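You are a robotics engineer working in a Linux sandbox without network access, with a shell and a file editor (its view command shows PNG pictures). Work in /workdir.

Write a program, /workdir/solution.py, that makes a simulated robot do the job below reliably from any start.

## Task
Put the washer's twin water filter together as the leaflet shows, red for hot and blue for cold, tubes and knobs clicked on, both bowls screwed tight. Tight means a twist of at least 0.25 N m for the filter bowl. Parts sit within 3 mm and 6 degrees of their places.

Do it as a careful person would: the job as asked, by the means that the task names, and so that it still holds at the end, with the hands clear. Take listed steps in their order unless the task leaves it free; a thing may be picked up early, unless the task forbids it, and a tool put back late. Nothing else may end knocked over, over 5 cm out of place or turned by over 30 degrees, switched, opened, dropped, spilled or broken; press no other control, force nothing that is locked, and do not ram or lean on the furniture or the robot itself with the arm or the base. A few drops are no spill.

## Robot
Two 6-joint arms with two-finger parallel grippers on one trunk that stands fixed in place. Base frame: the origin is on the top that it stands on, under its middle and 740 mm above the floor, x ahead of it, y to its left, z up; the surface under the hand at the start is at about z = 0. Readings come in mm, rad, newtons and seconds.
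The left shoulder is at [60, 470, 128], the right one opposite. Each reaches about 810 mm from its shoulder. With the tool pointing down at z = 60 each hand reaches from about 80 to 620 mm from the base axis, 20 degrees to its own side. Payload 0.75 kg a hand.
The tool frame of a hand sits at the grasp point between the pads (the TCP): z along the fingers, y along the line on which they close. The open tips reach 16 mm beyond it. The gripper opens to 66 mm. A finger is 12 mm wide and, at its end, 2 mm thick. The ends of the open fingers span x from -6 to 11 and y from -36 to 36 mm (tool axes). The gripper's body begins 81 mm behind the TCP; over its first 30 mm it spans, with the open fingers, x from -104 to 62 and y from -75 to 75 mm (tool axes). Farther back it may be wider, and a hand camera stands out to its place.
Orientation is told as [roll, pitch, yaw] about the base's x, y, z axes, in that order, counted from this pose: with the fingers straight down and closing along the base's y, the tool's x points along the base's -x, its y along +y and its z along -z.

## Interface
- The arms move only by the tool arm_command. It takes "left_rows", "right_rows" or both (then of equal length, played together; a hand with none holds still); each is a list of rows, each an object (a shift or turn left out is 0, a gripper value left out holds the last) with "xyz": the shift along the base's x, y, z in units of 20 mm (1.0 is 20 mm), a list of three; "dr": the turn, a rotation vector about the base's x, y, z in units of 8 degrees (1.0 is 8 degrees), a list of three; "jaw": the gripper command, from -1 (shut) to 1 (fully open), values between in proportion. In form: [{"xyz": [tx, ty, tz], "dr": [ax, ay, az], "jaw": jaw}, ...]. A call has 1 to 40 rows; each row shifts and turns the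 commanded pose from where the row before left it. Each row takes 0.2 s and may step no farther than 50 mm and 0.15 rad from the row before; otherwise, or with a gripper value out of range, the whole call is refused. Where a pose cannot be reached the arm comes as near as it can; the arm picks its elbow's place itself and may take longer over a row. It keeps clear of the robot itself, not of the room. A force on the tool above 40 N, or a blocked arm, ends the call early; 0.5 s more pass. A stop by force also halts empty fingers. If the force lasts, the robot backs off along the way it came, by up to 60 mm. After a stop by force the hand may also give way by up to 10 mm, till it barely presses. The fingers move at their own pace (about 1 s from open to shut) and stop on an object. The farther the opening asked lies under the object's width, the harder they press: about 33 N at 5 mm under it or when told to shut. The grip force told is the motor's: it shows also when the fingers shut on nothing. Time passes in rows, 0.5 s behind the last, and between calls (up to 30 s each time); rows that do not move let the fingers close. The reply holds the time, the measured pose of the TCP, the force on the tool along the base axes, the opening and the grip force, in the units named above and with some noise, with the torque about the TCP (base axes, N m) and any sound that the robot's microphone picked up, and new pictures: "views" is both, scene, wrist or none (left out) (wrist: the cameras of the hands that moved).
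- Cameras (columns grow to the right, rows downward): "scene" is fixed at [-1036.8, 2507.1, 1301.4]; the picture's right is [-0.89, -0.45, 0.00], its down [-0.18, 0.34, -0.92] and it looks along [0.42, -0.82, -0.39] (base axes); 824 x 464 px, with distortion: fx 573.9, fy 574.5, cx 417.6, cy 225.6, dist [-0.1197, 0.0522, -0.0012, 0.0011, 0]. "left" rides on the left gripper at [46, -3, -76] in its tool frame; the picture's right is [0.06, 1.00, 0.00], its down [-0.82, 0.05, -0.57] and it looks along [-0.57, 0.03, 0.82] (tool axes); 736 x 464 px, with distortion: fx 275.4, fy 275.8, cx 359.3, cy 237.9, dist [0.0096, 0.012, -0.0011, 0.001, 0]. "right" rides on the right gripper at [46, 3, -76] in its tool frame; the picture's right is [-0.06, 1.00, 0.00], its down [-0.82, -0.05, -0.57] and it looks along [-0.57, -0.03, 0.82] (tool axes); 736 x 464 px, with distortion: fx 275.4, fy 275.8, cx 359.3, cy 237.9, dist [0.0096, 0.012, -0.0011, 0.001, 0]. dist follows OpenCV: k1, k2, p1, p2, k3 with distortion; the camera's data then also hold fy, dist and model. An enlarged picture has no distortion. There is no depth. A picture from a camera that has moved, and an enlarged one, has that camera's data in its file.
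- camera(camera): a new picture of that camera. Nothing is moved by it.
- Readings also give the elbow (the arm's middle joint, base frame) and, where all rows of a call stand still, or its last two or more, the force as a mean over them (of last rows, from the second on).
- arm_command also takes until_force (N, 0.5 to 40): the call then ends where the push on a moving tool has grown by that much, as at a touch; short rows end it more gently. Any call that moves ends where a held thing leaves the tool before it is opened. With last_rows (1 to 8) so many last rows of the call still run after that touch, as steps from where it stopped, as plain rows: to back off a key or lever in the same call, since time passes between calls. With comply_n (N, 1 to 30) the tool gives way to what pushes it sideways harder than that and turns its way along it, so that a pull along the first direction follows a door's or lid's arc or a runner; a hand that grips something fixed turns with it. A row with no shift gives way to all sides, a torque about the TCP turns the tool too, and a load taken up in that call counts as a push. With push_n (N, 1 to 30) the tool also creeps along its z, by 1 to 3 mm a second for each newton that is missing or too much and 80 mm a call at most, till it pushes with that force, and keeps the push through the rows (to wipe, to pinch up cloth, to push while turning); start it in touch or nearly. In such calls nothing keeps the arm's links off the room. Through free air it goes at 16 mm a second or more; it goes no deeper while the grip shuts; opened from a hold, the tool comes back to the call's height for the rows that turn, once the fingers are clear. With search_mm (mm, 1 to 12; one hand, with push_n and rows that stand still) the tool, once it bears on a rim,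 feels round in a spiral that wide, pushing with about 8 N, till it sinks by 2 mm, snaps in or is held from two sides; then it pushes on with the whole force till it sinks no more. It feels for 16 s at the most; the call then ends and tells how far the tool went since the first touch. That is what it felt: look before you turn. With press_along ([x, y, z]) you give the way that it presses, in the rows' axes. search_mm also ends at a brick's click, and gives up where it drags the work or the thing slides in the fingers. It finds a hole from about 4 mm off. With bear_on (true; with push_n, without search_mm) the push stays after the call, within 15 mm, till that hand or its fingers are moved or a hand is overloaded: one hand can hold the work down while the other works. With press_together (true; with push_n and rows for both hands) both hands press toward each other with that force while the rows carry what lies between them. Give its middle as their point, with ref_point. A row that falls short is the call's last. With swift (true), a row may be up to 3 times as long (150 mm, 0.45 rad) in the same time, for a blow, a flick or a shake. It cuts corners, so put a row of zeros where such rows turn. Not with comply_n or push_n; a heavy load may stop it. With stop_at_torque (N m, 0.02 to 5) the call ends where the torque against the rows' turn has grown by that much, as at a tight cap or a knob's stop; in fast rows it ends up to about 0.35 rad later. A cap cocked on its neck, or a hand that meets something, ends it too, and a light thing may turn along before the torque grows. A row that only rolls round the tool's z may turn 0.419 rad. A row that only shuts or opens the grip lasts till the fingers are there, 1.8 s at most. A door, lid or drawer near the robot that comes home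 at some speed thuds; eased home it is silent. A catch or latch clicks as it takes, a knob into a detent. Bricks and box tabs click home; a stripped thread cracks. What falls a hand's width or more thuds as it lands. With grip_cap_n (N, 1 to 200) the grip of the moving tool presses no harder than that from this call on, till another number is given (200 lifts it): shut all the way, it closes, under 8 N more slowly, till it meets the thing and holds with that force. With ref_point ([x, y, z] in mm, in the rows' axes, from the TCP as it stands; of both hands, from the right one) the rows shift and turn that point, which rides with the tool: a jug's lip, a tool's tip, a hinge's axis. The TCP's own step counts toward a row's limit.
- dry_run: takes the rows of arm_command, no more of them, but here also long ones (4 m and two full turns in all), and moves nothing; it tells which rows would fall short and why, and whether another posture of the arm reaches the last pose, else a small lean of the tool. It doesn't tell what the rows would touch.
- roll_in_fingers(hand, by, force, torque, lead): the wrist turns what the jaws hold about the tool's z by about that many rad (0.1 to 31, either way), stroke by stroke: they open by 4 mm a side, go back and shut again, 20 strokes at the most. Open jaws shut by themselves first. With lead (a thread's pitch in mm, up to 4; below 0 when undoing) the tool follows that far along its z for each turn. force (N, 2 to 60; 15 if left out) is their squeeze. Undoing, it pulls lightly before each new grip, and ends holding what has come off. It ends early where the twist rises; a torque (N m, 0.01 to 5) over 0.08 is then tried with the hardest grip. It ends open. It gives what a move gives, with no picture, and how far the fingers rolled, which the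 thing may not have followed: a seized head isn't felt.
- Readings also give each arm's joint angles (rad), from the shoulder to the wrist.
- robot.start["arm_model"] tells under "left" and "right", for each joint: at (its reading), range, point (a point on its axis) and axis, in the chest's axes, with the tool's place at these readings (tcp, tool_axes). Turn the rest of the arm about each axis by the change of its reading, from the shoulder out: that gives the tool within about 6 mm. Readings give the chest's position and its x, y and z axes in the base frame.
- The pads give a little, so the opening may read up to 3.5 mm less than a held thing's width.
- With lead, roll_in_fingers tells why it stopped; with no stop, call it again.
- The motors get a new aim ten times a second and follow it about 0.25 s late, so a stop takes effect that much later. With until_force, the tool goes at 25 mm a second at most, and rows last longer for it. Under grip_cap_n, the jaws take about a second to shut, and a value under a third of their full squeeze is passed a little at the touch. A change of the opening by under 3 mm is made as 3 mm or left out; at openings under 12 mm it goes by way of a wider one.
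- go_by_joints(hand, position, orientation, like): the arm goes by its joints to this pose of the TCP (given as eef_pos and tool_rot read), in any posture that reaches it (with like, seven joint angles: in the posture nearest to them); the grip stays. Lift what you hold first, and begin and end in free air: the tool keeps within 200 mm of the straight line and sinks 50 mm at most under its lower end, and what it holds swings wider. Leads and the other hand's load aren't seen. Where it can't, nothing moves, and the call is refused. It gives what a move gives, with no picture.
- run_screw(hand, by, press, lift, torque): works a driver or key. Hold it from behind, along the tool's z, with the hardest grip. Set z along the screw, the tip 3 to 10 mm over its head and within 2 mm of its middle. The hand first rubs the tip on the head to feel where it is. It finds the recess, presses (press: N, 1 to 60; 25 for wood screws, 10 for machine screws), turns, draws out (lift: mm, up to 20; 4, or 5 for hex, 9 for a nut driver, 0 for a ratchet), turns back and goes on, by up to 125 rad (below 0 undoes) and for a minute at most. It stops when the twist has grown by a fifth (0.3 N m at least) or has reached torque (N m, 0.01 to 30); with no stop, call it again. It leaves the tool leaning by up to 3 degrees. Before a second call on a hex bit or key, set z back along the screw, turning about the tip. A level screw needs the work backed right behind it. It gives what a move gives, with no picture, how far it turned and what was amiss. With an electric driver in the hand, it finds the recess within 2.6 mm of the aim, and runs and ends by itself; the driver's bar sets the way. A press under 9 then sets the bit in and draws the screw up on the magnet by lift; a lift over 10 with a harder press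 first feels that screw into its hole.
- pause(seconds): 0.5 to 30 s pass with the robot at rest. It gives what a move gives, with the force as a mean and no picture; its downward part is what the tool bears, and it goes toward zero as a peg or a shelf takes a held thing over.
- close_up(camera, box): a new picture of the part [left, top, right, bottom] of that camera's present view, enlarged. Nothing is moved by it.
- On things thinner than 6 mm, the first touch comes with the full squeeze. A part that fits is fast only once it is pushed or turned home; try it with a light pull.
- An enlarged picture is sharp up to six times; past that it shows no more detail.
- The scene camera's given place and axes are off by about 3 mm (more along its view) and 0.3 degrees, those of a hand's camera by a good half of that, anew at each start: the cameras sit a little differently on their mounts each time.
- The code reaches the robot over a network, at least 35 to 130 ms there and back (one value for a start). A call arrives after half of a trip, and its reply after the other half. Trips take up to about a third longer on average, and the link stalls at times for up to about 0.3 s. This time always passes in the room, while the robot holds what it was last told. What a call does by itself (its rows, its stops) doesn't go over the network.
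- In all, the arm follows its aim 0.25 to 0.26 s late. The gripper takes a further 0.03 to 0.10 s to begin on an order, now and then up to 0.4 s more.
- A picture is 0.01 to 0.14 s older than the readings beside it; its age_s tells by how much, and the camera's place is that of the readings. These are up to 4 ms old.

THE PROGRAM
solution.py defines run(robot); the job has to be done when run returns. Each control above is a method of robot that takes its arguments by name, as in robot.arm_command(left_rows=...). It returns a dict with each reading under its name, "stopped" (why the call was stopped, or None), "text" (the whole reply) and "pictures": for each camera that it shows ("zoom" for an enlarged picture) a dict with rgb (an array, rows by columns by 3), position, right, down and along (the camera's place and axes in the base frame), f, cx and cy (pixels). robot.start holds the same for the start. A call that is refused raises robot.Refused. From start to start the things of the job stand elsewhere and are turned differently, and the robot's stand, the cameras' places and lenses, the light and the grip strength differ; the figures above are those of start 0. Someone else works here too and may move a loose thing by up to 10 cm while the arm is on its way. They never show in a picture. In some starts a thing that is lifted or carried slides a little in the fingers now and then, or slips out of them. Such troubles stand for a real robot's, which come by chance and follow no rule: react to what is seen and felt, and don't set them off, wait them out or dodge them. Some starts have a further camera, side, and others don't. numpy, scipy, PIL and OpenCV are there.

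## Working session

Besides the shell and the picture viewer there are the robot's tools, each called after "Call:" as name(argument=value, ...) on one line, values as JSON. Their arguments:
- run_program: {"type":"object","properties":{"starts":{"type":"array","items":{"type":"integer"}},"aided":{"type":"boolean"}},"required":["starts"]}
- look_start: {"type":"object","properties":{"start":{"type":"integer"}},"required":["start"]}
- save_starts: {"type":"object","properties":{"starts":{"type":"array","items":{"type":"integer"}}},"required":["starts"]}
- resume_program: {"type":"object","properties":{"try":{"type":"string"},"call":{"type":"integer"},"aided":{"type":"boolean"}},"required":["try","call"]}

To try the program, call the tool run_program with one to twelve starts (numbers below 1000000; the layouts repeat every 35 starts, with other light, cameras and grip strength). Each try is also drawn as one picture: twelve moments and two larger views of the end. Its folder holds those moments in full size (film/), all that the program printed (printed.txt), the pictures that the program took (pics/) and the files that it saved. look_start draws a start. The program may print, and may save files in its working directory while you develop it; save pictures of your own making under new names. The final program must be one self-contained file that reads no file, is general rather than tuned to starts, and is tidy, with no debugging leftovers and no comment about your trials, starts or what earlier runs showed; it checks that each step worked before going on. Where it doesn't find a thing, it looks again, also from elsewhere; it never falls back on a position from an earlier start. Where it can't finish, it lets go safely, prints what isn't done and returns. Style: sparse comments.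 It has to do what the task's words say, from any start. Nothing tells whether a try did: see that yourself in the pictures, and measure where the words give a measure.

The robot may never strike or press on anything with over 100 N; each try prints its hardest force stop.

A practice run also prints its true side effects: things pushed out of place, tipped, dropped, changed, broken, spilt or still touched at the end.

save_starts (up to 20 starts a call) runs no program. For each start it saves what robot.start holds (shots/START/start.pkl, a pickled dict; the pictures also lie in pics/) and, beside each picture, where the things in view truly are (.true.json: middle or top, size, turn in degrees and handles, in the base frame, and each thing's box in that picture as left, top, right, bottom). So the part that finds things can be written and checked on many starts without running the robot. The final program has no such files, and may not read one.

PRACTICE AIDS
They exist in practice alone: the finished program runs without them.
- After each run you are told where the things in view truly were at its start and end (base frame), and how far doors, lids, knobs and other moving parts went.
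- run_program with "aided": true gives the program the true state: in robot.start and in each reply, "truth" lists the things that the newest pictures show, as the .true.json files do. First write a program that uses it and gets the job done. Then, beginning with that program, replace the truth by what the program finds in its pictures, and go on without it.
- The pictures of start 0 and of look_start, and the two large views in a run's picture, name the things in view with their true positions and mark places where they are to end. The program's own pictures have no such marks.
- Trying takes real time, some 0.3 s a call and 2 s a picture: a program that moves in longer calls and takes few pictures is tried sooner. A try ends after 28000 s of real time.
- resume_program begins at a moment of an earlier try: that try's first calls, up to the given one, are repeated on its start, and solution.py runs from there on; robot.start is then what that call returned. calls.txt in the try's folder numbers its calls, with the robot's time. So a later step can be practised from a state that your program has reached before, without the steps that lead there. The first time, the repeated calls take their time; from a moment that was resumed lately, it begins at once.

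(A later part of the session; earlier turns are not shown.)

```bash
cd /workdir && cat src/a_head.py src/b_vision.py src/c_parts.py
```

```text
"""Assembles the twin water filter: seals, tubes, cartridges, bowls, knobs.

The arms' own readings are off by degrees, so everything is measured with the hand cameras:
the manifold serves as a calibration target, and each part is fitted with a model of its outline.
"""
import contextlib
import functools
import itertools
from collections import namedtuple

import cv2
import numpy as np
from scipy.spatial.transform import Rotation

X, Y, Z = np.eye(3)
DOWN = np.diag([-1.0, 1.0, -1.0])
DEG = np.pi / 180


def norm(v):
    return float(np.linalg.norm(v))


def unit(v):
    v = np.asarray(v, float)
    return v / (np.linalg.norm(v, axis=-1, keepdims=True) + 1e-12)


def rot(v):
    return cv2.Rodrigues(np.asarray(v, float))[0]


def rotvec(R):
    w = np.array([R[2, 1] - R[1, 2], R[0, 2] - R[2, 0], R[1, 0] - R[0, 1]]) / 2
    if np.trace(R) < -0.9:
        return cv2.Rodrigues(R)[0].ravel()
    return unit(w) * np.arctan2(norm(w), (np.trace(R) - 1) / 2)


def angle(a, b):
    return float(np.arccos(np.clip(unit(a) @ unit(b), -1, 1)))


def turn_onto(a, b):
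    w = np.cross(a, b)
    if norm(w) < 1e-9:
        w = np.cross(a, X if abs(a[0]) < 0.9 else Y)
    return rot(unit(w) * angle(a, b))


def flat(v):
    return np.array([v[0], v[1], 0.0])


def frame(R=np.eye(3), p=(0, 0, 0)):
    T = np.eye(4)
    T[:3, :3], T[:3, 3] = R, p
    return T


def inv(T):
    return frame(T[:3, :3].T, -T[:3, :3].T @ T[:3, 3])


def apply(T, P):
    return np.asarray(P, float) @ T[:3, :3].T + T[:3, 3]


def shifted(T, d):
    return frame(T[:3, :3], T[:3, 3] + d)


def nudge(d):
    return frame(rot(d[3:]), d[:3])


def offset(T):
    return np.r_[T[:3, 3], rotvec(T[:3, :3])]


def squared(R):
    u, _, vt = np.linalg.svd(R)
    return u @ vt


def spread(*sigmas):
    """Information matrix from three shifts in mm and three turns in degrees."""
    return np.diag(1 / (np.array(sigmas, float) * [1, 1, 1, DEG, DEG, DEG]) ** 2)



def grid(*axes):
    return np.stack(np.meshgrid(*axes), -1).reshape(-1, len(axes))


def about(T, information):
    """Information on small moves of the frame T, as information on moves of the frame that T is given in."""
    R, p = T[:3, :3], T[:3, 3]
    A = np.block([[R.T, R.T @ np.cross(np.eye(3), p).T], [np.zeros((3, 3)), R.T]])
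    return A.T @ information @ A

# Colour features, on pictures scaled so that the table is (1, 1, 1). Each peaks on its own material.
RED, BLUE, BRASS = np.array([1.0, -1, 0]), np.array([-1.0, 0, 1]), np.array([1.0, 0, -1])
BLACK, PLATE = np.array([-0.33, -0.33, -0.33]), np.array([-1.0, -0.3, 0.7])
CLEAR, STEEL, RUBBER = 2 * BLUE, np.array([-1.0, -0.5, 0.8]), BLACK + 0.8 * BLUE

# A solid is a cylinder: foot, axis, radius, length.
Solid = namedtuple("Solid", "foot axis radius length")
Box = namedtuple("Box", "pose half")
# Outline points with their tangents, the way to the side where the feature is lower, and the feature.
Outline = namedtuple("Outline", "points tangents outward features")


def moved(T, s):
    return Solid(apply(T, s.foot), T[:3, :3] @ s.axis, s.radius, s.length)


def skin(body):
    """Points on a solid or a box."""
    if isinstance(body, Box):
        return apply(body.pose, grid(*[np.linspace(-1, 1, 5)] * 3) * body.half)
    a, z = grid(np.arange(12) * np.pi / 6, np.linspace(0, body.length, 5)).T
    return apply(frame(turn_onto(Z, body.axis), body.foot), np.c_[body.radius * np.cos(a), body.radius * np.sin(a), z])


def blocked(eye, points, solids, beyond=1.0):
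    """Which sight lines from the eye, up to `beyond` times the way to the points, pass through a solid."""
    hit = np.zeros(len(points), bool)
    d = points - eye
    for s in solids:
        e = eye - s.foot
        ez, dz = e @ s.axis, d @ s.axis + 1e-9
        er, dr = e - ez * s.axis, d - dz[:, None] * s.axis
        a, b = (dr * dr).sum(1) + 1e-9, dr @ er
        disc = b * b - a * (er @ er - s.radius ** 2)
        root = np.sqrt(np.maximum(disc, 0))
        ends = np.sort([-ez / dz, (s.length - ez) / dz], axis=0)
        near = np.maximum(np.maximum((-b - root) / a, ends[0]), 0)
        far = np.minimum(np.minimum((-b + root) / a, ends[1]), beyond)
        hit |= (disc > 0) & (near < far)
    return hit


def join(parts):
    return Outline(*(np.concatenate(column) for column in zip(*parts)))


def subset(outline, keep):
    return Outline(*(column[keep] for column in outline))


def segment(a, b, outward, feature, step=4.0):
    a, b = np.array(a, float), np.array(b, float)
    n = max(2, int(norm(b - a) / step))
    ones = np.ones((n, 1))
    return Outline(a + (np.arange(n)[:, None] + 0.5) / n * (b - a), ones * unit(b - a), ones * outward, ones * feature)


def lathe(profile, eye, step=3.0):
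    """Visible edges of a body of revolution about z.

    The profile runs anticlockwise through (radius, height, feature of the face that follows).
    """
    parts, faces = [], []
    for (r0, z0, feature), (r1, z1, _) in zip(profile, profile[1:]):
        faces.append((unit([z1 - z0, r0 - r1]), unit([r1 - r0, z1 - z0]), feature))
    heading, away = np.arctan2(eye[1], eye[0]), np.hypot(eye[0], eye[1]) + 1e-9
    for i, (r, z, _) in enumerate(profile[:-1]):
        normal, along, feature = faces[i]
        if feature is not None and abs(normal[0]) > 1e-6:
            c = (r - (eye[2] - z) * normal[1] / normal[0]) / away
            for a in (heading + np.arccos(c), heading - np.arccos(c)) if abs(c) < 1 else ():
                e = np.array([np.cos(a), np.sin(a), 0])
                r1, z1 = profile[i + 1][:2]
                if np.hypot(r1 - r, z1 - z) > step:
                    parts.append(segment(r * e + z * Z, r1 * e + z1 * Z, normal[0] * e + normal[1] * Z, feature, step))
        if i == 0:
            continue
        a = np.linspace(0, 2 * np.pi, max(12, int(2 * np.pi * r / step)), endpoint=False)
        e = np.c_[np.cos(a), np.sin(a), 0 * a]
        points, tangents = r * e + z * Z, np.c_[-e[:, 1], e[:, 0], 0 * a]
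        pair = faces[i - 1], faces[i]
        front = [((n[0] * e + n[1] * Z) * (eye - points)).sum(1) > 0 for n, _, _ in pair]
        convex = pair[0][1] @ pair[1][0] > 0
        for k, sign in ((0, 1), (1, -1)):
            _, way, own = pair[k]
            other = pair[1 - k][2]
            if own is None:
                continue
            keep = front[k] & ~front[1 - k] & convex
            if other is None:
                keep = keep | (front[0] & front[1])
            outward = sign * (way[0] * e + way[1] * Z)
            parts.append(subset(Outline(points, tangents, outward, np.tile(own, (len(a), 1))), keep))
    return join(parts)


def box_outline(box, eye, feature):
    parts = []
    for a, b in itertools.combinations([X, Y, Z, -X, -Y, -Z], 2):
        front = [n @ apply(inv(box.pose), eye) > abs(n) @ box.half for n in (a, b)]
        if a @ b == 0 and front[0] != front[1]:
            middle, side = (a + b) * box.half, np.cross(a, b) * (box.half - 2)
            parts.append(carried(box.pose, segment(middle - side, middle + side, unit(a + b), feature, 2)))
    return join(parts)


def carried(T, outline):
    R = T[:3, :3]
    return Outline(apply(T, outline.points), outline.tangents @ R.T, outline.outward @ R.T, outline.features)


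# The manifold's frame lies under the middle of its plate, x towards COLD, y away from the labels.
HEAD, VALVE = 58.0, 128.0
NECK_TOP, STEM_TOP = 61.0, 59.0
SIDES = {"red": -1, "blue": 1}
LABEL = (32.5, 147.5, -56.4, -35.4)


def brass_solids():
    solids = []
    for s in (-1, 1):
        solids += [Solid(np.array([s * HEAD, 0, 10]), Z, 31, 29.5), Solid(np.array([s * HEAD, 0, 39]), Z, 23.6, 22),
                   Solid(np.array([s * VALVE, 0, 10]), Z, 15.9, 25), Solid(np.array([s * VALVE, 0, 35]), Z, 10, 11),
                   Solid(np.array([s * HEAD, 0, 25.2]), s * X, 11.3, 100),
                   Solid(np.array([s * HEAD, 0, 25.2]), Y, 11.3, 58)]
    return solids


BRASS_SOLIDS = brass_solids()


def manifold_outline(eye):
    plate, brass = [], []
    for n, half, across in ((X, 160, 60), (-X, 160, 60), (Y, 60, 160), (-Y, 60, 160)):
        middle = n * (half - 0.6) + Z * (0.6 if eye @ n > half else 9.4)
        side = np.cross(Z, n) * (across - 3)
        plate.append(segment(middle - side, middle + side, unit(n + (-Z if eye @ n > half else Z)), PLATE, 5))
    u0, u1, v0, v1 = LABEL
    for s, feature in ((-1, RED), (1, BLUE)):
        a, b, c, d = (np.array([s * u, v, 10.2]) for u, v in ((u0, v0), (u1, v0), (u1, v1), (u0, v1)))
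        plate += [segment(a, b, -Y, feature, 3), segment(b, c, s * X, feature, 2),
                  segment(c, d, Y, feature, 3), segment(d, a, -s * X, feature, 2)]
    for s in BRASS_SOLIDS:
        T = frame(turn_onto(Z, s.axis), s.foot)
        profile = [(0, 0, BRASS), (s.radius, 0, BRASS), (s.radius, s.length, BRASS), (0, s.length, None)]
        brass.append(carried(T, lathe(profile, apply(inv(T), eye))))
    plate, brass = join(plate), join(brass)
    slim = [Solid(s.foot + 0.5 * s.axis, s.axis, s.radius - 0.5, s.length - 1) for s in BRASS_SOLIDS]
    wide = [s._replace(radius=s.radius + 1) for s in BRASS_SOLIDS]
    return join([subset(plate, ~blocked(eye, plate.points, wide)),
                 subset(brass, ~blocked(eye, brass.points, slim, 3))])


def finger(points, side, opening):
    return (np.array(points, float) + [0, opening / 2, 0]) * [1, side, 1]


FINGER_SHADOW = [(9.3, -0.5, 16.8), (-1.4, -0.3, 16.8), (-36, 9.4, -78), (-36, 300, -78), (25.9, 300, -43),
                 (25.9, 17, -43)]
FINGER_EDGES = [((9.93, 1.2, 12.87), (18.24, 20.97, -30.34), X + Z), ((7.4, -0.1, 16.63), (1.5, -0.15, 16.63), -Y),
                ((-3.08, 0.36, 12.09), (-26.3, 6.87, -51.44), -Y)]


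def finger_outline(opening):
    return join([segment(*finger((a, b), side, opening), outward * [1, side, 1], BLACK, 1.5)
                 for a, b, outward in FINGER_EDGES for side in (-1, 1)])


Fit = namedtuple("Fit", "pose support seen information")


class Shot:
    """A hand camera's picture. Poses of models are given in the camera's frame."""

    def __init__(self, picture, mount, opening):
        self.image = cv2.GaussianBlur(picture["rgb"].astype(np.float32), (0, 0), 0.8)
        self.focal = np.array([picture["f"], picture.get("fy", picture["f"])], float)
        self.centre = np.array([picture["cx"], picture["cy"]], float)
        self.dist = np.array(picture.get("dist", np.zeros(5)), float)
        self.free = np.ones(self.image.shape[:2], np.uint8)
        for side in (-1, 1):
            corners = self.pinhole(apply(inv(mount), finger(FINGER_SHADOW, side, opening)))
            cv2.fillPoly(self.free, [np.round(corners).astype(np.int32)], 0)
        self.free = cv2.erode(self.free, np.ones((7, 7), np.uint8), borderValue=0)

    def pinhole(self, P):
        return P[:, :2] / np.maximum(P[:, 2:], 1) * self.focal + self.centre

    def project(self, P):
        P = np.reshape(P, (-1, 3))
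        x, y = np.clip(P[:, :2] / np.maximum(P[:, 2:], 1e-3), -3, 3).T
        k1, k2, p1, p2, k3 = self.dist
        r = x * x + y * y
        gain = 1 + r * (k1 + r * (k2 + r * k3))
        u = x * gain + 2 * p1 * x * y + p2 * (r + 2 * x * x)
        v = y * gain + p1 * (r + 2 * y * y) + 2 * p2 * x * y
        return np.c_[u, v] * self.focal + self.centre

    def rays(self, pixels):
        K = np.array([[self.focal[0], 0, self.centre[0]], [0, self.focal[1], self.centre[1]], [0, 0, 1]])
        xy = cv2.undistortPoints(np.array(pixels, float).reshape(-1, 1, 2), K, self.dist).reshape(-1, 2)
        return unit(np.c_[xy, np.ones(len(xy))])

    @staticmethod
    def sample(image, pixels, mode=cv2.INTER_LINEAR):
        grid = np.float32(pixels if pixels.ndim == 3 else pixels[:, None])
        values = cv2.remap(image, grid, None, mode, borderValue=0)
        return values if pixels.ndim == 3 else values[:, 0]

    def shows(self, P):
        return (self.sample(self.free, self.project(P), cv2.INTER_NEAREST) > 0) & (np.reshape(P, (-1, 3))[:, 2] > 15)

    def edges(self, outline_of, pose, reach, solids=(), least=0.02):
        """The model's outline points in view, their normals in the picture, and where an edge was found on each."""
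        eye = inv(pose)[:3, 3]
        outline = outline_of(eye)
        P = apply(pose, outline.points)
        if len(P):
            keep = self.shows(P) & ~blocked(np.zeros(3), P, solids)
            outline, P = subset(outline, keep), P[keep]
        if len(P) < 5:
            return None
        at = self.project(P)
        tangent = unit(self.project(P + 0.1 * outline.tangents @ pose[:3, :3].T) - at)
        normal = np.c_[tangent[:, 1], -tangent[:, 0]]
        normal *= np.sign(((self.project(P + 0.1 * outline.outward @ pose[:3, :3].T) - at) * normal).sum(1))[:, None]
        steps = np.arange(-reach - 1.5, reach + 1.6, 0.5)
        lines = at[:, None] + normal[:, None] * steps[:, None]
        colours = sum(self.sample(self.image, lines + k * tangent[:, None]) for k in (-1.2, 0, 1.2)) / 3
        values = (colours * outline.features[:, None]).sum(2)
        fall = (values[:, :-4] - values[:, 4:]) / 2
        fall *= self.sample(self.free, lines[:, 2:-2], cv2.INTER_NEAREST)
        before, here, after, steps = fall[:, :-2], fall[:, 1:-1], fall[:, 2:], steps[3:-3]
        merit = np.where((here >= before) & (here > after), here, 0) * np.exp(-0.7 * (steps / reach) ** 2)
        rows, best = np.arange(len(P)), merit.argmax(1)
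        a, b, c = before[rows, best], here[rows, best], after[rows, best]
        gap = steps[best] + 0.25 * np.clip((a - c) / (a - 2 * b + c - 1e-9), -1, 1)
        strength = np.where(merit[rows, best] > 0, np.clip(b / least - 1, 0, 1), 0)
        return outline.points, normal, at + normal * gap[:, None], strength

    def align(self, outline_of, pose, prior, reaches, solids=(), least=0.02, start=None):
        """Moves a model from `start` onto the picture's edges; `prior` ties it to `pose` in its own axes."""
        expected, pose = pose, pose if start is None else start
        for reach in reaches:
            found = self.edges(outline_of, pose, reach, solids, least)
            if found is None:
                return Fit(expected, 0.0, 0, np.zeros((6, 6)))
            points, normal, target, strength = found
            for scale in (0.6 * reach, 0.4 * reach, 0.3 * reach):
                P = apply(pose, points)
                miss = ((self.project(P) - target) * normal).sum(1)
                pull = np.c_[normal, -(normal * P[:, :2]).sum(1) / P[:, 2]] * self.focal[0] / P[:, 2:] @ pose[:3, :3]
                J = np.c_[pull, np.cross(points, pull)]
                weight = strength / (1 + (miss / scale) ** 2) ** 2 / (1 + 0.1 * reach ** 2)
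                information = J.T @ (J * weight[:, None])
                away = offset(inv(expected) @ pose)
                pose = pose @ nudge(-np.linalg.solve(information + prior, J.T @ (weight * miss) + prior @ away))
        return Fit(pose, float(np.mean(strength * (np.abs(miss) < 1.2))), len(points), information)

    def draw(self, outline_of, pose, prior, solids, least, tries):
        """The best few of many poses drawn from the prior, each with the contrast across its outline."""
        outline = outline_of(inv(pose)[:3, 3])
        outline = subset(outline, ~blocked(np.zeros(3), apply(pose, outline.points), solids))
        if len(outline.points) < 5:
            return []
        outline = subset(outline, np.linspace(0, len(outline.points) - 1, 80).astype(int))
        moves = np.random.default_rng(0).standard_normal((tries, 6)) @ np.linalg.inv(np.linalg.cholesky(prior))
        turns = pose[:3, :3] @ Rotation.from_rotvec(moves[:, 3:]).as_matrix()
        sides = np.r_[outline.points - 1.5 * outline.outward, outline.points + 2 * outline.outward]
        pixels = self.project(sides @ turns.transpose(0, 2, 1) + apply(pose, moves[:, :3])[:, None])
        pixels = pixels.reshape(tries, -1, 2)
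        inner, outer = np.split(self.sample(self.image, pixels), 2, axis=1)
        free = np.minimum(*np.split(self.sample(self.free, pixels, cv2.INTER_NEAREST), 2, axis=1))
        scores = (np.clip(((inner - outer) * outline.features).sum(2) / (8 * least), -0.3, 1) * free).sum(1)
        return [(scores[k], pose, pose @ nudge(moves[k])) for k in np.argsort(-scores)[:4]]

    def lock(self, outline_of, poses, prior, solids=(), least=0.02, tries=2000):
        """Like align, but for several guesses, and starting from the best of many poses round them."""
        drawn = [d for pose in poses for d in self.draw(outline_of, pose, prior, solids, least, tries // len(poses))]
        drawn = [(0, poses[0], poses[0])] + sorted(drawn, key=lambda d: -d[0])[:4]
        fits = [self.align(outline_of, pose, prior, (5, 3, 2, 2), solids, least, start) for _, pose, start in drawn]
        return max(fits, key=lambda fit: fit.support * np.sqrt(fit.seen))

    def clear_of(self, clouds):
        """The free pixels that none of these convex clouds of points covers."""
        free = self.free.copy()
        for cloud in clouds:
            ahead = cloud[cloud[:, 2] > 0.25 * np.linalg.norm(cloud, axis=1)]
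            if len(ahead) > 2:
                cv2.fillConvexPoly(free, cv2.convexHull(np.int32(self.project(ahead))), 0)
        return cv2.erode(free, np.ones((5, 5), np.uint8))


# Each part stands on its own origin, z up as it sits in the filter. It is pinched from above at the height `grip`
# with the force `squeeze`, from an opening of `gape` at least, and fitted with the hand leaning `lean` degrees at
# most. It meets what it goes over at the height `entry` and ends at `seat`.
Kind = namedtuple("Kind", "name radius length grip squeeze gape lean entry seat")
SEAL = Kind("seal", 28.8, 9.0, 11.5, 20, 20, 15, 66.0, 40.5)
TUBE = Kind("tube", 8.0, 84.0, 50.0, 200, 26, 45, 56.5, 40.5)
CARTRIDGE = Kind("cartridge", 19.0, 68.0, 56.0, 15, 48, 15, 126.0, 40.5)
BOWL = Kind("bowl", 28.5, 91.0, 72.0, 200, 66, 0, 126.0, 48.5)
KNOB = Kind("knob", 18.0, 21.0, 15.0, 200, 46, 15, 59.0, 46.0)
BLOCK = Kind("block", 35.0, 22.0, *[None] * 6)
PAINTS = {"red": RED, "blue": BLUE}
SEAL_WALL, BORE = 26.6, 8.9


def profile_of(kind, colour):
    own = PAINTS.get(colour, BLACK)
    if kind is SEAL:
        ring = [(24.4, 1), (25.4, 0), (27.8, 0), (28.8, 1), (28.8, 8), (27.8, 9), (25.4, 9), (24.4, 8)]
        return [(r, z, RUBBER) for r, z in ring + ring[:2]]
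    if kind is TUBE:
        return [(0, 0, STEEL), (8, 0, STEEL), (8, 78, STEEL), (5, 84, STEEL), (0, 84, None)]
    if kind is CARTRIDGE:
        return [(0, 0, own), (18.8, 0, own), (18.8, 7, None), (18.8, 61, own), (18.8, 67.7, own), (BORE, 67.7, None),
                (BORE, 50, None)]
    if kind is BOWL:
        return [(24, 0, own), (28.7, 0, own), (28.7, 14.3, own), (27.7, 14.3, CLEAR), (27.7, 79.3, CLEAR),
                (25.8, 88.7, CLEAR), (22.4, 91, CLEAR), (0, 91, None)]
    return [(4, 0, own), (8, 0, own), (8, 7.5, own), (17.9, 7.5, own), (17.9, 19, own), (15.9, 21, own), (0, 21, None)]


def dot_outline(eye):
    """The rims of the tube's black dots; from near by they tell more than its shiny wall."""
    row, column, a = grid(np.arange(8), np.arange(8), np.arange(6) * np.pi / 3).T
    around = (column + row / 2) * np.pi / 4
    normal = np.c_[np.cos(around), np.sin(around), 0 * a]
    side, middle = np.cross(Z, normal), 7.9 * normal + np.outer(23 + 7 * row, Z)
    outward = np.cos(a)[:, None] * side + np.outer(np.sin(a), Z)
    outline = Outline(middle + 1.5 * outward, np.cross(normal, outward), outward, np.tile(BLACK, (len(a), 1)))
    return subset(outline, (unit(eye - middle) * normal).sum(1) > 0.45 * np.sin(angle(eye - 46 * Z, Z)))


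def bore_outline(eye):
    """The lower rim of a cartridge's dark bore, where it shows through the upper one."""
    rim = lathe([(BORE, 5, BLACK), (BORE, 0, BLACK), (19, 0, None)], eye, 1.5)
    crossing = rim.points + (eye - rim.points) * CARTRIDGE.length / max(eye[2], 1)
    return subset(rim, (np.hypot(*crossing[:, :2].T) < BORE - 0.5) & (rim.points[:, 2] == 0))


class Thing:
    """A part or a block. A tube that stands in a block goes where that goes."""

    def __init__(self, kind, colour, pose, block=None, fallen=False):
        self.kind, self.colour, self.own_pose, self.block, self.fallen = kind, colour, pose, block, fallen

    def __str__(self):
        return f"{self.colour or ''} {self.kind.name}".strip()

    @property
    def pose(self):
        return self.block.pose if self.block else self.own_pose

    @pose.setter
    def pose(self, pose):
        self.own_pose, self.block = pose, None

    @property
    def centre(self):
        return apply(self.pose, Z * self.kind.length / 2)

    @property
    def axis(self):
        return self.pose[:3, 2]

    @property
    def solid(self):
        return Solid(self.pose[:3, 3], self.axis, self.kind.radius, self.kind.length)

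    @property
    def contrast(self):
        """The least step in its feature that counts as an edge. A ring may have fallen on the dark plate."""
        return 0.012 if self.fallen and self.kind is SEAL else 0.02

    def outline(self, eye):
        if self.kind is BLOCK:
            return box_outline(Box(frame(p=11 * Z), np.array([26, 26, 11])), eye, BRASS)
        if self.kind is TUBE and norm(eye - 46 * Z) < (220 if self.fallen else 150):
            return dot_outline(eye)
        outline = lathe(profile_of(self.kind, self.colour), eye, 2.0)
        if self.kind is CARTRIDGE:
            return join([outline, bore_outline(eye)])
        if self.kind is KNOB:
            outline = join([outline, lathe([(4, 6, None), (4, 0, PAINTS[self.colour]), (8, 0, None)], eye, 0.5)])
        core = {BOWL: [Solid(Z, Z, 26, 84)], KNOB: [Solid(8 * Z, Z, 17, 10)]}.get(self.kind, [])
        return subset(outline, ~blocked(eye, outline.points, core))

    def move(self, pose):
        """Takes on a pose; a round part keeps its turn about its own axis."""
        turn = pose[:3, :3] if self.kind is BLOCK else turn_onto(self.axis, pose[:3, 2]) @ self.pose[:3, :3]
        self.pose = frame(turn, pose[:3, 3])

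    def leeway(self, point, *sigmas):
        """A prior on the pose, from shifts along and turns about the outer axes through a point."""
        cover = np.linalg.inv(about(inv(self.pose) @ frame(p=point), spread(*sigmas)))
        cover[5, 5] += (20 * DEG if self.kind is TUBE else 0) ** 2
        return np.linalg.inv(cover)
```

```bash
cd /workdir && cat src/c_search.py src/c_sweep.py src/d_arm.py
```

```text
def ramp(value, low, high):
    return np.clip((value - low) / (high - low), 0, 1)


def materials(shot):
    """How much each pixel looks like each material, from 0 to 1."""
    r, g, b = cv2.split(cv2.GaussianBlur(shot.image, (0, 0), 0.6) + 0.04)
    light, cool = (r + g + b) / 3, b / r
    around = cv2.morphologyEx(light, cv2.MORPH_CLOSE, np.ones((21, 21), np.uint8))
    red, blue = ramp(r / g, 1.8, 2.3) * ramp(b / g, 0.7, 0.9), ramp(cool, 1.8, 2.3)
    maps = {"red": red, "blue": blue,
            "brass": ramp(b / g, 0.8, 0.65) * ramp(r / g, 2.0, 1.7),
            "wood": ramp(cool, 0.8, 0.72) * ramp(r / g, 1.08, 1.13) * ramp(r / g, 1.6, 1.45),
            "dark": ramp(light / around, 0.76, 0.66) * ramp(np.abs(np.log(cool / 1.05)), 0.3, 0.2),
            "rubber": ramp(cool, 0.5, 0.65) * ramp(light, 0.5, 0.38),
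            "paper": ramp(cool, 1.04, 1.09) * ramp(cool, 1.24, 1.18) * ramp(light, 0.75, 0.9),
            "grey": ramp(cool, 1.1, 1.2) * (1 - blue),
            "table": ramp(np.abs(np.log(cool)), 0.16, 0.1) * ramp(light, 0.3, 0.42)}
    return {name: np.float32(value * shot.free) for name, value in maps.items()}


def rubber_share(shot, pose, solids):
    """How much of a seal's top face, where it would show in that pose, looks like rubber."""
    points = apply(pose, [rot(Z * a) @ [27.3, 0, SEAL.length] for a in np.arange(36) * 10 * DEG])
    shown = shot.shows(points) & ~blocked(np.zeros(3), points, solids)
    return shot.sample(materials(shot)["rubber"], shot.project(points)) @ shown / max(shown.sum(), 1)


# A shot with the camera's pose and the robot's own bodies as they stood.
View = namedtuple("View", "shot camera robot")


def search_manifold(view):
    """The manifold's rough place in the base frame, from a top view of the picture."""
    cell, corner, half = 5.0, np.array([-250.0, -600.0]), 38
    points = apply(inv(view.camera), grid(np.arange(190), np.arange(240), [2]) * cell + np.r_[corner, 0])
    seen = materials(view.shot)
    layers = cv2.merge([seen["red"], seen["blue"], seen["grey"] + seen["brass"] - seen["table"]])
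    top = view.shot.sample(cv2.GaussianBlur(layers, (0, 0), 1.5), view.shot.project(points).reshape(240, 190, 2))
    top *= (points[:, 2] > 20).reshape(240, 190, 1)
    dx, dy = np.meshgrid(*[np.arange(-half, half + 1) * cell] * 2)
    best = (-np.inf, None)
    for yaw in np.arange(0, 360, 4) * DEG:
        u, v = dx * np.cos(yaw) + dy * np.sin(yaw), dy * np.cos(yaw) - dx * np.sin(yaw)
        label = (abs(u) > LABEL[0]) & (abs(u) < LABEL[1]) & (v > LABEL[2]) & (v < LABEL[3])
        plate, rim = (abs(u) < 160) & (abs(v) < 60), (abs(u) < 175) & (abs(v) < 75)
        template = np.dstack([6 * (label & (u < 0)), 6 * (label & (u > 0)), (plate & ~label) - 0.7 * (rim & ~plate)])
        _, score, _, at = cv2.minMaxLoc(cv2.matchTemplate(top, np.float32(template), cv2.TM_CCORR))
        if score > best[0]:
            best = score, frame(rot(Z * yaw), np.r_[corner + (np.array(at) + half) * cell, 0])
    return best[1]


LEAFLET_FACE = frame(rot(-X * 30 * DEG))


def search_leaflet(views):
    """The leaflet with its stand, as a box. It leans back and faces the robot from the far side of the table."""
    u, h = np.linspace(-195, 195, 14), np.linspace(20, 230, 8)
    inner = apply(LEAFLET_FACE, np.r_[grid(u, [0], [8, 25]), grid([-202, -185, 185, 202], [0], h)])
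    outer = np.r_[grid(u, [-8, -25], [0]), apply(LEAFLET_FACE, grid([-235, -218, 218, 235], [0], h))]
    papers = [cv2.GaussianBlur(materials(view.shot)["paper"] - 0.5 * view.shot.free, (0, 0), 2) for view in views]

    def score(x, y, yaw):
        places, total = grid(x, y, [0]), 0
        points = (np.r_[inner, outer] @ rot(Z * yaw).T + places[:, None]).reshape(-1, 3)
        for view, paper in zip(views, papers):
            P = apply(inv(view.camera), points)
            pixels = view.shot.project(P).reshape(len(places), -1, 2)
            total = total + view.shot.sample(paper, pixels) * (P[:, 2] > 20).reshape(len(places), -1)
        total = np.subtract(*np.split(total, 2, axis=1)).mean(1)
        return total.max(), *places[total.argmax(), :2], yaw

    best = max(score(np.arange(280, 680, 20), np.arange(-320, 321, 20), yaw) for yaw in np.arange(-114, -65, 8) * DEG)
    fine = np.arange(-20, 21, 4)
    merit, x, y, yaw = max(score(best[1] + fine, best[2] + fine, best[3] + k * DEG) for k in range(-6, 7))
    middle = frame(rot(Z * yaw), (x, y, 0)) @ LEAFLET_FACE @ frame(p=(0, 145, 153))
    return [Box(middle, np.array([216, 150, 158]))] if merit > 0.5 else []


# For each material: the kinds that show it, with the height along the part of the middle of that patch.
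MARKS = {"wood": [(BLOCK, 16)], "red": [(KNOB, 15), (CARTRIDGE, 65)], "blue": [(KNOB, 15), (CARTRIDGE, 65)],
         "grey": [(BOWL, 52)], "dark": [(SEAL, 5)]}
# The tilts at which each kind can rest, with how much a fit counts. An upturned knob also fits as an upright one.
TILTS = {SEAL: {0: 1}, CARTRIDGE: {0: 1, 90: 0.85}, BOWL: {90: 1, 0: 0.85, 180: 0.85},
         KNOB: {0: 1, 180: 1.25, 85: 0.9}, BLOCK: {0: 1}}


def patches(view, material, known):
    """Patches of a material that the known bodies do not explain, by their distance and sight line."""
    shot = view.shot
    clear = shot.clear_of([apply(inv(view.camera), skin(body)) for body in known + view.robot])
    mask = np.uint8(materials(shot)[material] * clear > 0.5)
    _, _, stats, middles = cv2.connectedComponentsWithStats(cv2.morphologyEx(mask, cv2.MORPH_CLOSE, np.ones((3, 3))))
    for pixels, middle in zip(stats[1:, 4], middles[1:]):
        ray = view.camera[:3, :3] @ shot.rays(middle)[0]
        distance = (view.camera[2, 3] - 20) / max(-ray[2], 1e-3)
        x, y, _ = view.camera[:3, 3] + distance * ray
        area = pixels * (distance / shot.focal[0]) ** 2
        if distance < 800 and -130 < x < 700 and abs(y) < 650 and 250 < area < 16000:
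            yield distance, ray


def stances(kind, mark, tilt, eye, ray):
    """Poses of a part at rest on the table, tilted by that much, whose mark lies on the sight line."""
    yaws = range(0, 90, 15) if kind is BLOCK else range(0, 360, 20) if tilt % 180 else [0]
    lowest = np.sin(tilt * DEG) * kind.radius - min(np.cos(tilt * DEG), 0) * kind.length
    for yaw in yaws:
        R = rot(Z * yaw * DEG) @ rot(Y * tilt * DEG)
        yield frame(R, eye + ray * (lowest + mark * R[2, 2] - eye[2]) / ray[2] - mark * R[:, 2])


# Circles round a part's axis on which its material shows, or does not: radius, height, weight.
SIGNS = {SEAL: [(26.6, 4.5, 1), (17, 4.5, -0.3), (36, 4.5, -0.3)],
         TUBE: [(3, z, 0.25) for z in (26, 40, 55, 69)] + [(3, 12, -0.2), (3, 83, -0.2), (14, 35, -0.2), (14, 60, -0.2)],
         CARTRIDGE: [(15, 3.5, 0.5), (15, 64.5, 0.5), (10, 34, -0.3), (28, 3.5, -0.2), (28, 64.5, -0.2)],
         BOWL: [(20, 28, 0.3), (20, 55, 0.3), (18, 82, 0.4), (27, 6, -0.2), (15, 110, -0.2), (42, 55, -0.3)]}


def likeness(shot, kind, colour):
    """How much each pixel looks like a part, whatever lies behind it. A tube is known by its dots."""
    seen = materials(shot)
    r, g, b = cv2.split(shot.image + 0.04)
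    light, neutral = (r + g + b) / 3, ramp(b / r, 0.55, 0.7) * ramp(b / r, 1.7, 1.4)
    if kind is SEAL:
        around = cv2.morphologyEx(light, cv2.MORPH_CLOSE, np.ones((21, 21), np.uint8))
        return neutral * seen["rubber"] * ramp(light / around, 0.92, 0.66)
    if kind is TUBE:
        smooth = np.log(cv2.GaussianBlur(light, (0, 0), 0.7))
        xx, yy, xy = (cv2.Sobel(smooth, -1, *order) / 4 for order in ((2, 0), (0, 2), (1, 1)))
        pits = ramp((xx + yy) / 2 - np.hypot((xx - yy) / 2, xy), 0.004, 0.03)
        return ramp(cv2.GaussianBlur(pits * neutral * ramp(cv2.blur(light, (7, 7)), 0.3, 0.45), (0, 0), 2.5), 0.01, 0.13)
    return seen["grey"] * ramp(light, 0.6, 0.8) if kind is BOWL else seen[colour]


def evidence_in(views, kind, colour, known):
    """A function that gives, for rows of points, the mean likeness to a part in the views that show them."""
    maps = []
    for view in views:
        clear = view.shot.clear_of([apply(inv(view.camera), skin(body)) for body in known + view.robot])
        maps.append(cv2.GaussianBlur(np.float32(np.dstack([likeness(view.shot, kind, colour) * clear, clear])), (0, 0), 1))

    def evidence(points):
        total = sum(view.shot.sample(image, view.shot.project(apply(inv(view.camera), points)).reshape(len(points), -1, 2))
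                    for view, image in zip(views, maps))
        return total[..., 0] / np.maximum(total[..., 1], 2.5)

    return evidence


def sweep(evidence, kind, point):
    """Likely poses of a fallen part round a point, with their scores: drawn at random, then bred from the best."""
    rng, a = np.random.default_rng(0), np.arange(12) * np.pi / 6
    model = np.vstack([np.c_[r * np.cos(a + z), r * np.sin(a + z), 0 * a + z - kind.length / 2] for r, z, _ in SIGNS[kind]])
    weights = np.repeat([weight / 12 for _, _, weight in SIGNS[kind]], 12)
    cells = grid(*[np.arange(-240.0, 241, 4)] * 2, np.arange(4, 120, 4)) + flat(point)
    chance = np.float64(evidence(cells.reshape(-1, 121, 3))).ravel() ** 3 + 1e-9
    turns = Rotation.random(20000, rng).as_matrix()
    centres = rng.choice(cells, 20000, p=chance / chance.sum())
    centres -= np.einsum("nij,nj->ni", turns, rng.choice(model[weights > 0], 20000))
    for play, keep in ((6, 100), (4, 50), (2.5, 30), (1.5, 20), (1, 20), (0, 8)):
        axes = turns[:, :, 2]
        lowest = centres[:, 2] - np.hypot(*axes.T[:2]) * kind.radius - np.abs(axes[:, 2]) * kind.length / 2
        scores = evidence(model @ turns.transpose(0, 2, 1) + centres[:, None]) @ weights + np.minimum(lowest + 5, 0) / 20
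        order, best = np.argsort(-scores), []
        while len(best) < keep and len(order):
            best.append(order[0])
            apart = np.linalg.norm(centres[order] - centres[order[0]], axis=1) > 20
            order = order[apart | (axes[order] @ axes[order[0]] < 0.8)]
        found = [(scores[k], frame(turns[k], centres[k] - axes[k] * kind.length / 2)) for k in best]
        moves = rng.standard_normal((150 * len(best), 6)) * play
        moves[::150] = 0
        centres = np.repeat(centres[best], 150, 0) + moves[:, :3]
        turns = Rotation.from_rotvec(moves[:, 3:] / 30).as_matrix() @ np.repeat(turns[best], 150, 0)
    return found


def flipped(pose, height):
    """The pose turned upside down about a point on its axis."""
    return pose @ frame(rot(X * np.pi), 2 * height * Z)


def plain_end(view, pose):
    """How well the edges of a tube's plain end show in that pose, be it lighter or darker than its ground."""
    def wall(sign):
        return lambda eye: lathe([(0, 0, sign * BLACK), (8, 0, sign * BLACK), (8, 12, None), (8, 13, None)], eye, 2)

    found = [view.shot.edges(wall(sign), inv(view.camera) @ pose, 2.5, least=0.015) for sign in (1, -1)]
    return np.maximum(found[0][3], found[1][3]).mean() if found[0] else 0


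class Arm:
    """Six joints: waist, shoulder, elbow, forearm roll, wrist pitch and hand roll."""

    LOW = np.array([-2.6, -1.65, 0.55, -2.3, 0.35, -2.9])
    HIGH = np.array([2.6, 1.13, 2.9, 2.3, 2.08, 2.9])

    def __init__(self, model, chest):
        point = np.array(model["point"]) + chest
        self.shoulder = point[1]
        self.upper, self.fore = norm(point[3] - point[1]), norm(point[5] - point[3])
        self.hand = norm(np.array(model["tcp"]) + chest - point[5])
        side = np.sign(model["axis"][0][2])
        self.signs = np.array([side, 1, 1, side, 1, side])
        ahead, _, up = (point[3] - point[1]) @ rot(Z * side * model["at"][0])
        self.crook = np.arctan2(ahead, up) - model["at"][1]

    def links(self, q):
        """The elbow, the wrist and the tool's frame."""
        waist = rot(Z * q[0])
        forearm = waist @ rot(Y * (q[1] + q[2]))
        elbow = self.shoulder + waist @ [np.sin(q[1] + self.crook), 0, np.cos(q[1] + self.crook)] * self.upper
        wrist = elbow + forearm[:, 2] * self.fore
        R = forearm @ rot(Z * q[3]) @ rot(Y * q[4]) @ rot(Z * q[5])
        return elbow, wrist, frame(R, wrist + R[:, 2] * self.hand)

    def pose(self, q):
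        return self.links(q)[2]

    def solve(self, T, slack=0.0):
        """The joint angles for a tool pose, or None where it lies out of comfortable reach."""
        d = T[:3, 3] - T[:3, 2] * self.hand - self.shoulder
        a, b, c = self.upper, self.fore, norm(d)
        if not 120 < c < a + b:
            return None
        waist = np.arctan2(d[1], d[0])
        lean = angle(d, Z) - np.arccos((a * a + c * c - b * b) / (2 * a * c))
        bend = np.arccos((c * c - a * a - b * b) / (2 * a * b))
        R = (rot(Z * waist) @ rot(Y * (lean + bend))).T @ T[:3, :3]
        q = np.array([waist, lean - self.crook, bend + self.crook, np.arctan2(R[1, 2], R[0, 2]),
                      np.arccos(np.clip(R[2, 2], -1, 1)), np.arctan2(R[2, 1], -R[2, 0])])
        return q if np.all(q > self.LOW - slack) and np.all(q < self.HIGH + slack) else None


class Calibration:
    """Kalman filter over the manifold's place and each arm's joint errors: a lasting part and a passing one."""

    LASTING = np.array([0.03, 0.02, 0.025, 0.04, 0.045, 0.04])
    PASSING = np.array([0.0025, 0.002, 0.003, 0.004, 0.004, 0.005])

    def __init__(self):
        self.state = np.zeros(27)
        self.cover = np.diag(np.r_[self.LASTING, self.PASSING, self.LASTING, self.PASSING, 0, 0, 0] ** 2)

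    def errors(self, index, state=None):
        state = self.state if state is None else state
        return state[12 * index:12 * index + 12].reshape(2, 6).sum(0)

    def lasting(self, index):
        return self.state[12 * index:12 * index + 6]

    def manifold(self, state=None):
        x, y, yaw = (self.state if state is None else state)[24:]
        return frame(rot(Z * yaw), (x, y, 0))

    def place_manifold(self, pose):
        self.state[24:] = pose[0, 3], pose[1, 3], np.arctan2(pose[1, 0], pose[0, 0])
        self.cover[24:], self.cover[:, 24:] = 0, 0
        self.cover[24:, 24:] = np.diag([50.0, 50.0, 0.3]) ** 2

    def travelled(self, index, way):
        kept, part = np.exp(-norm(way) / 0.3), slice(12 * index + 6, 12 * index + 12)
        self.state[part] *= kept
        self.cover[part] *= kept
        self.cover[:, part] *= kept
        self.cover[part, part] += np.diag(self.PASSING ** 2 * (1 - kept ** 2) + 0.0005 ** 2)
        self.cover[24:, 24:] += np.diag([0.1, 0.1, 0.0005]) ** 2

    def observe(self, index, camera_at, fit):
        """Takes in a fit of the manifold; False, with nothing changed, where it is too far from the forecast."""
        def miss(state):
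            return offset(inv(fit.pose) @ inv(camera_at(self.errors(index, state))) @ self.manifold(state))

        noise = np.linalg.inv(fit.information + spread(30, 30, 30, 10, 10, 10))
        noise += np.linalg.inv(spread(0.1, 0.1, 0.2, 0.1, 0.1, 0.1))
        state = self.state
        for _ in range(3):
            here = miss(state)
            H = np.transpose([(miss(state + 1e-5 * e) - here) / 1e-5 for e in np.eye(27)])
            surprise = H @ (state - self.state) - here
            weight = np.linalg.inv(H @ self.cover @ H.T + noise)
            gain = self.cover @ H.T @ weight
            state = self.state + gain @ surprise
        self.chi = surprise @ weight @ surprise
        if self.chi > 60:
            return False
        self.state, self.cover = state, self.cover - gain @ H @ self.cover
        self.cover = (self.cover + self.cover.T) / 2
        return True
```

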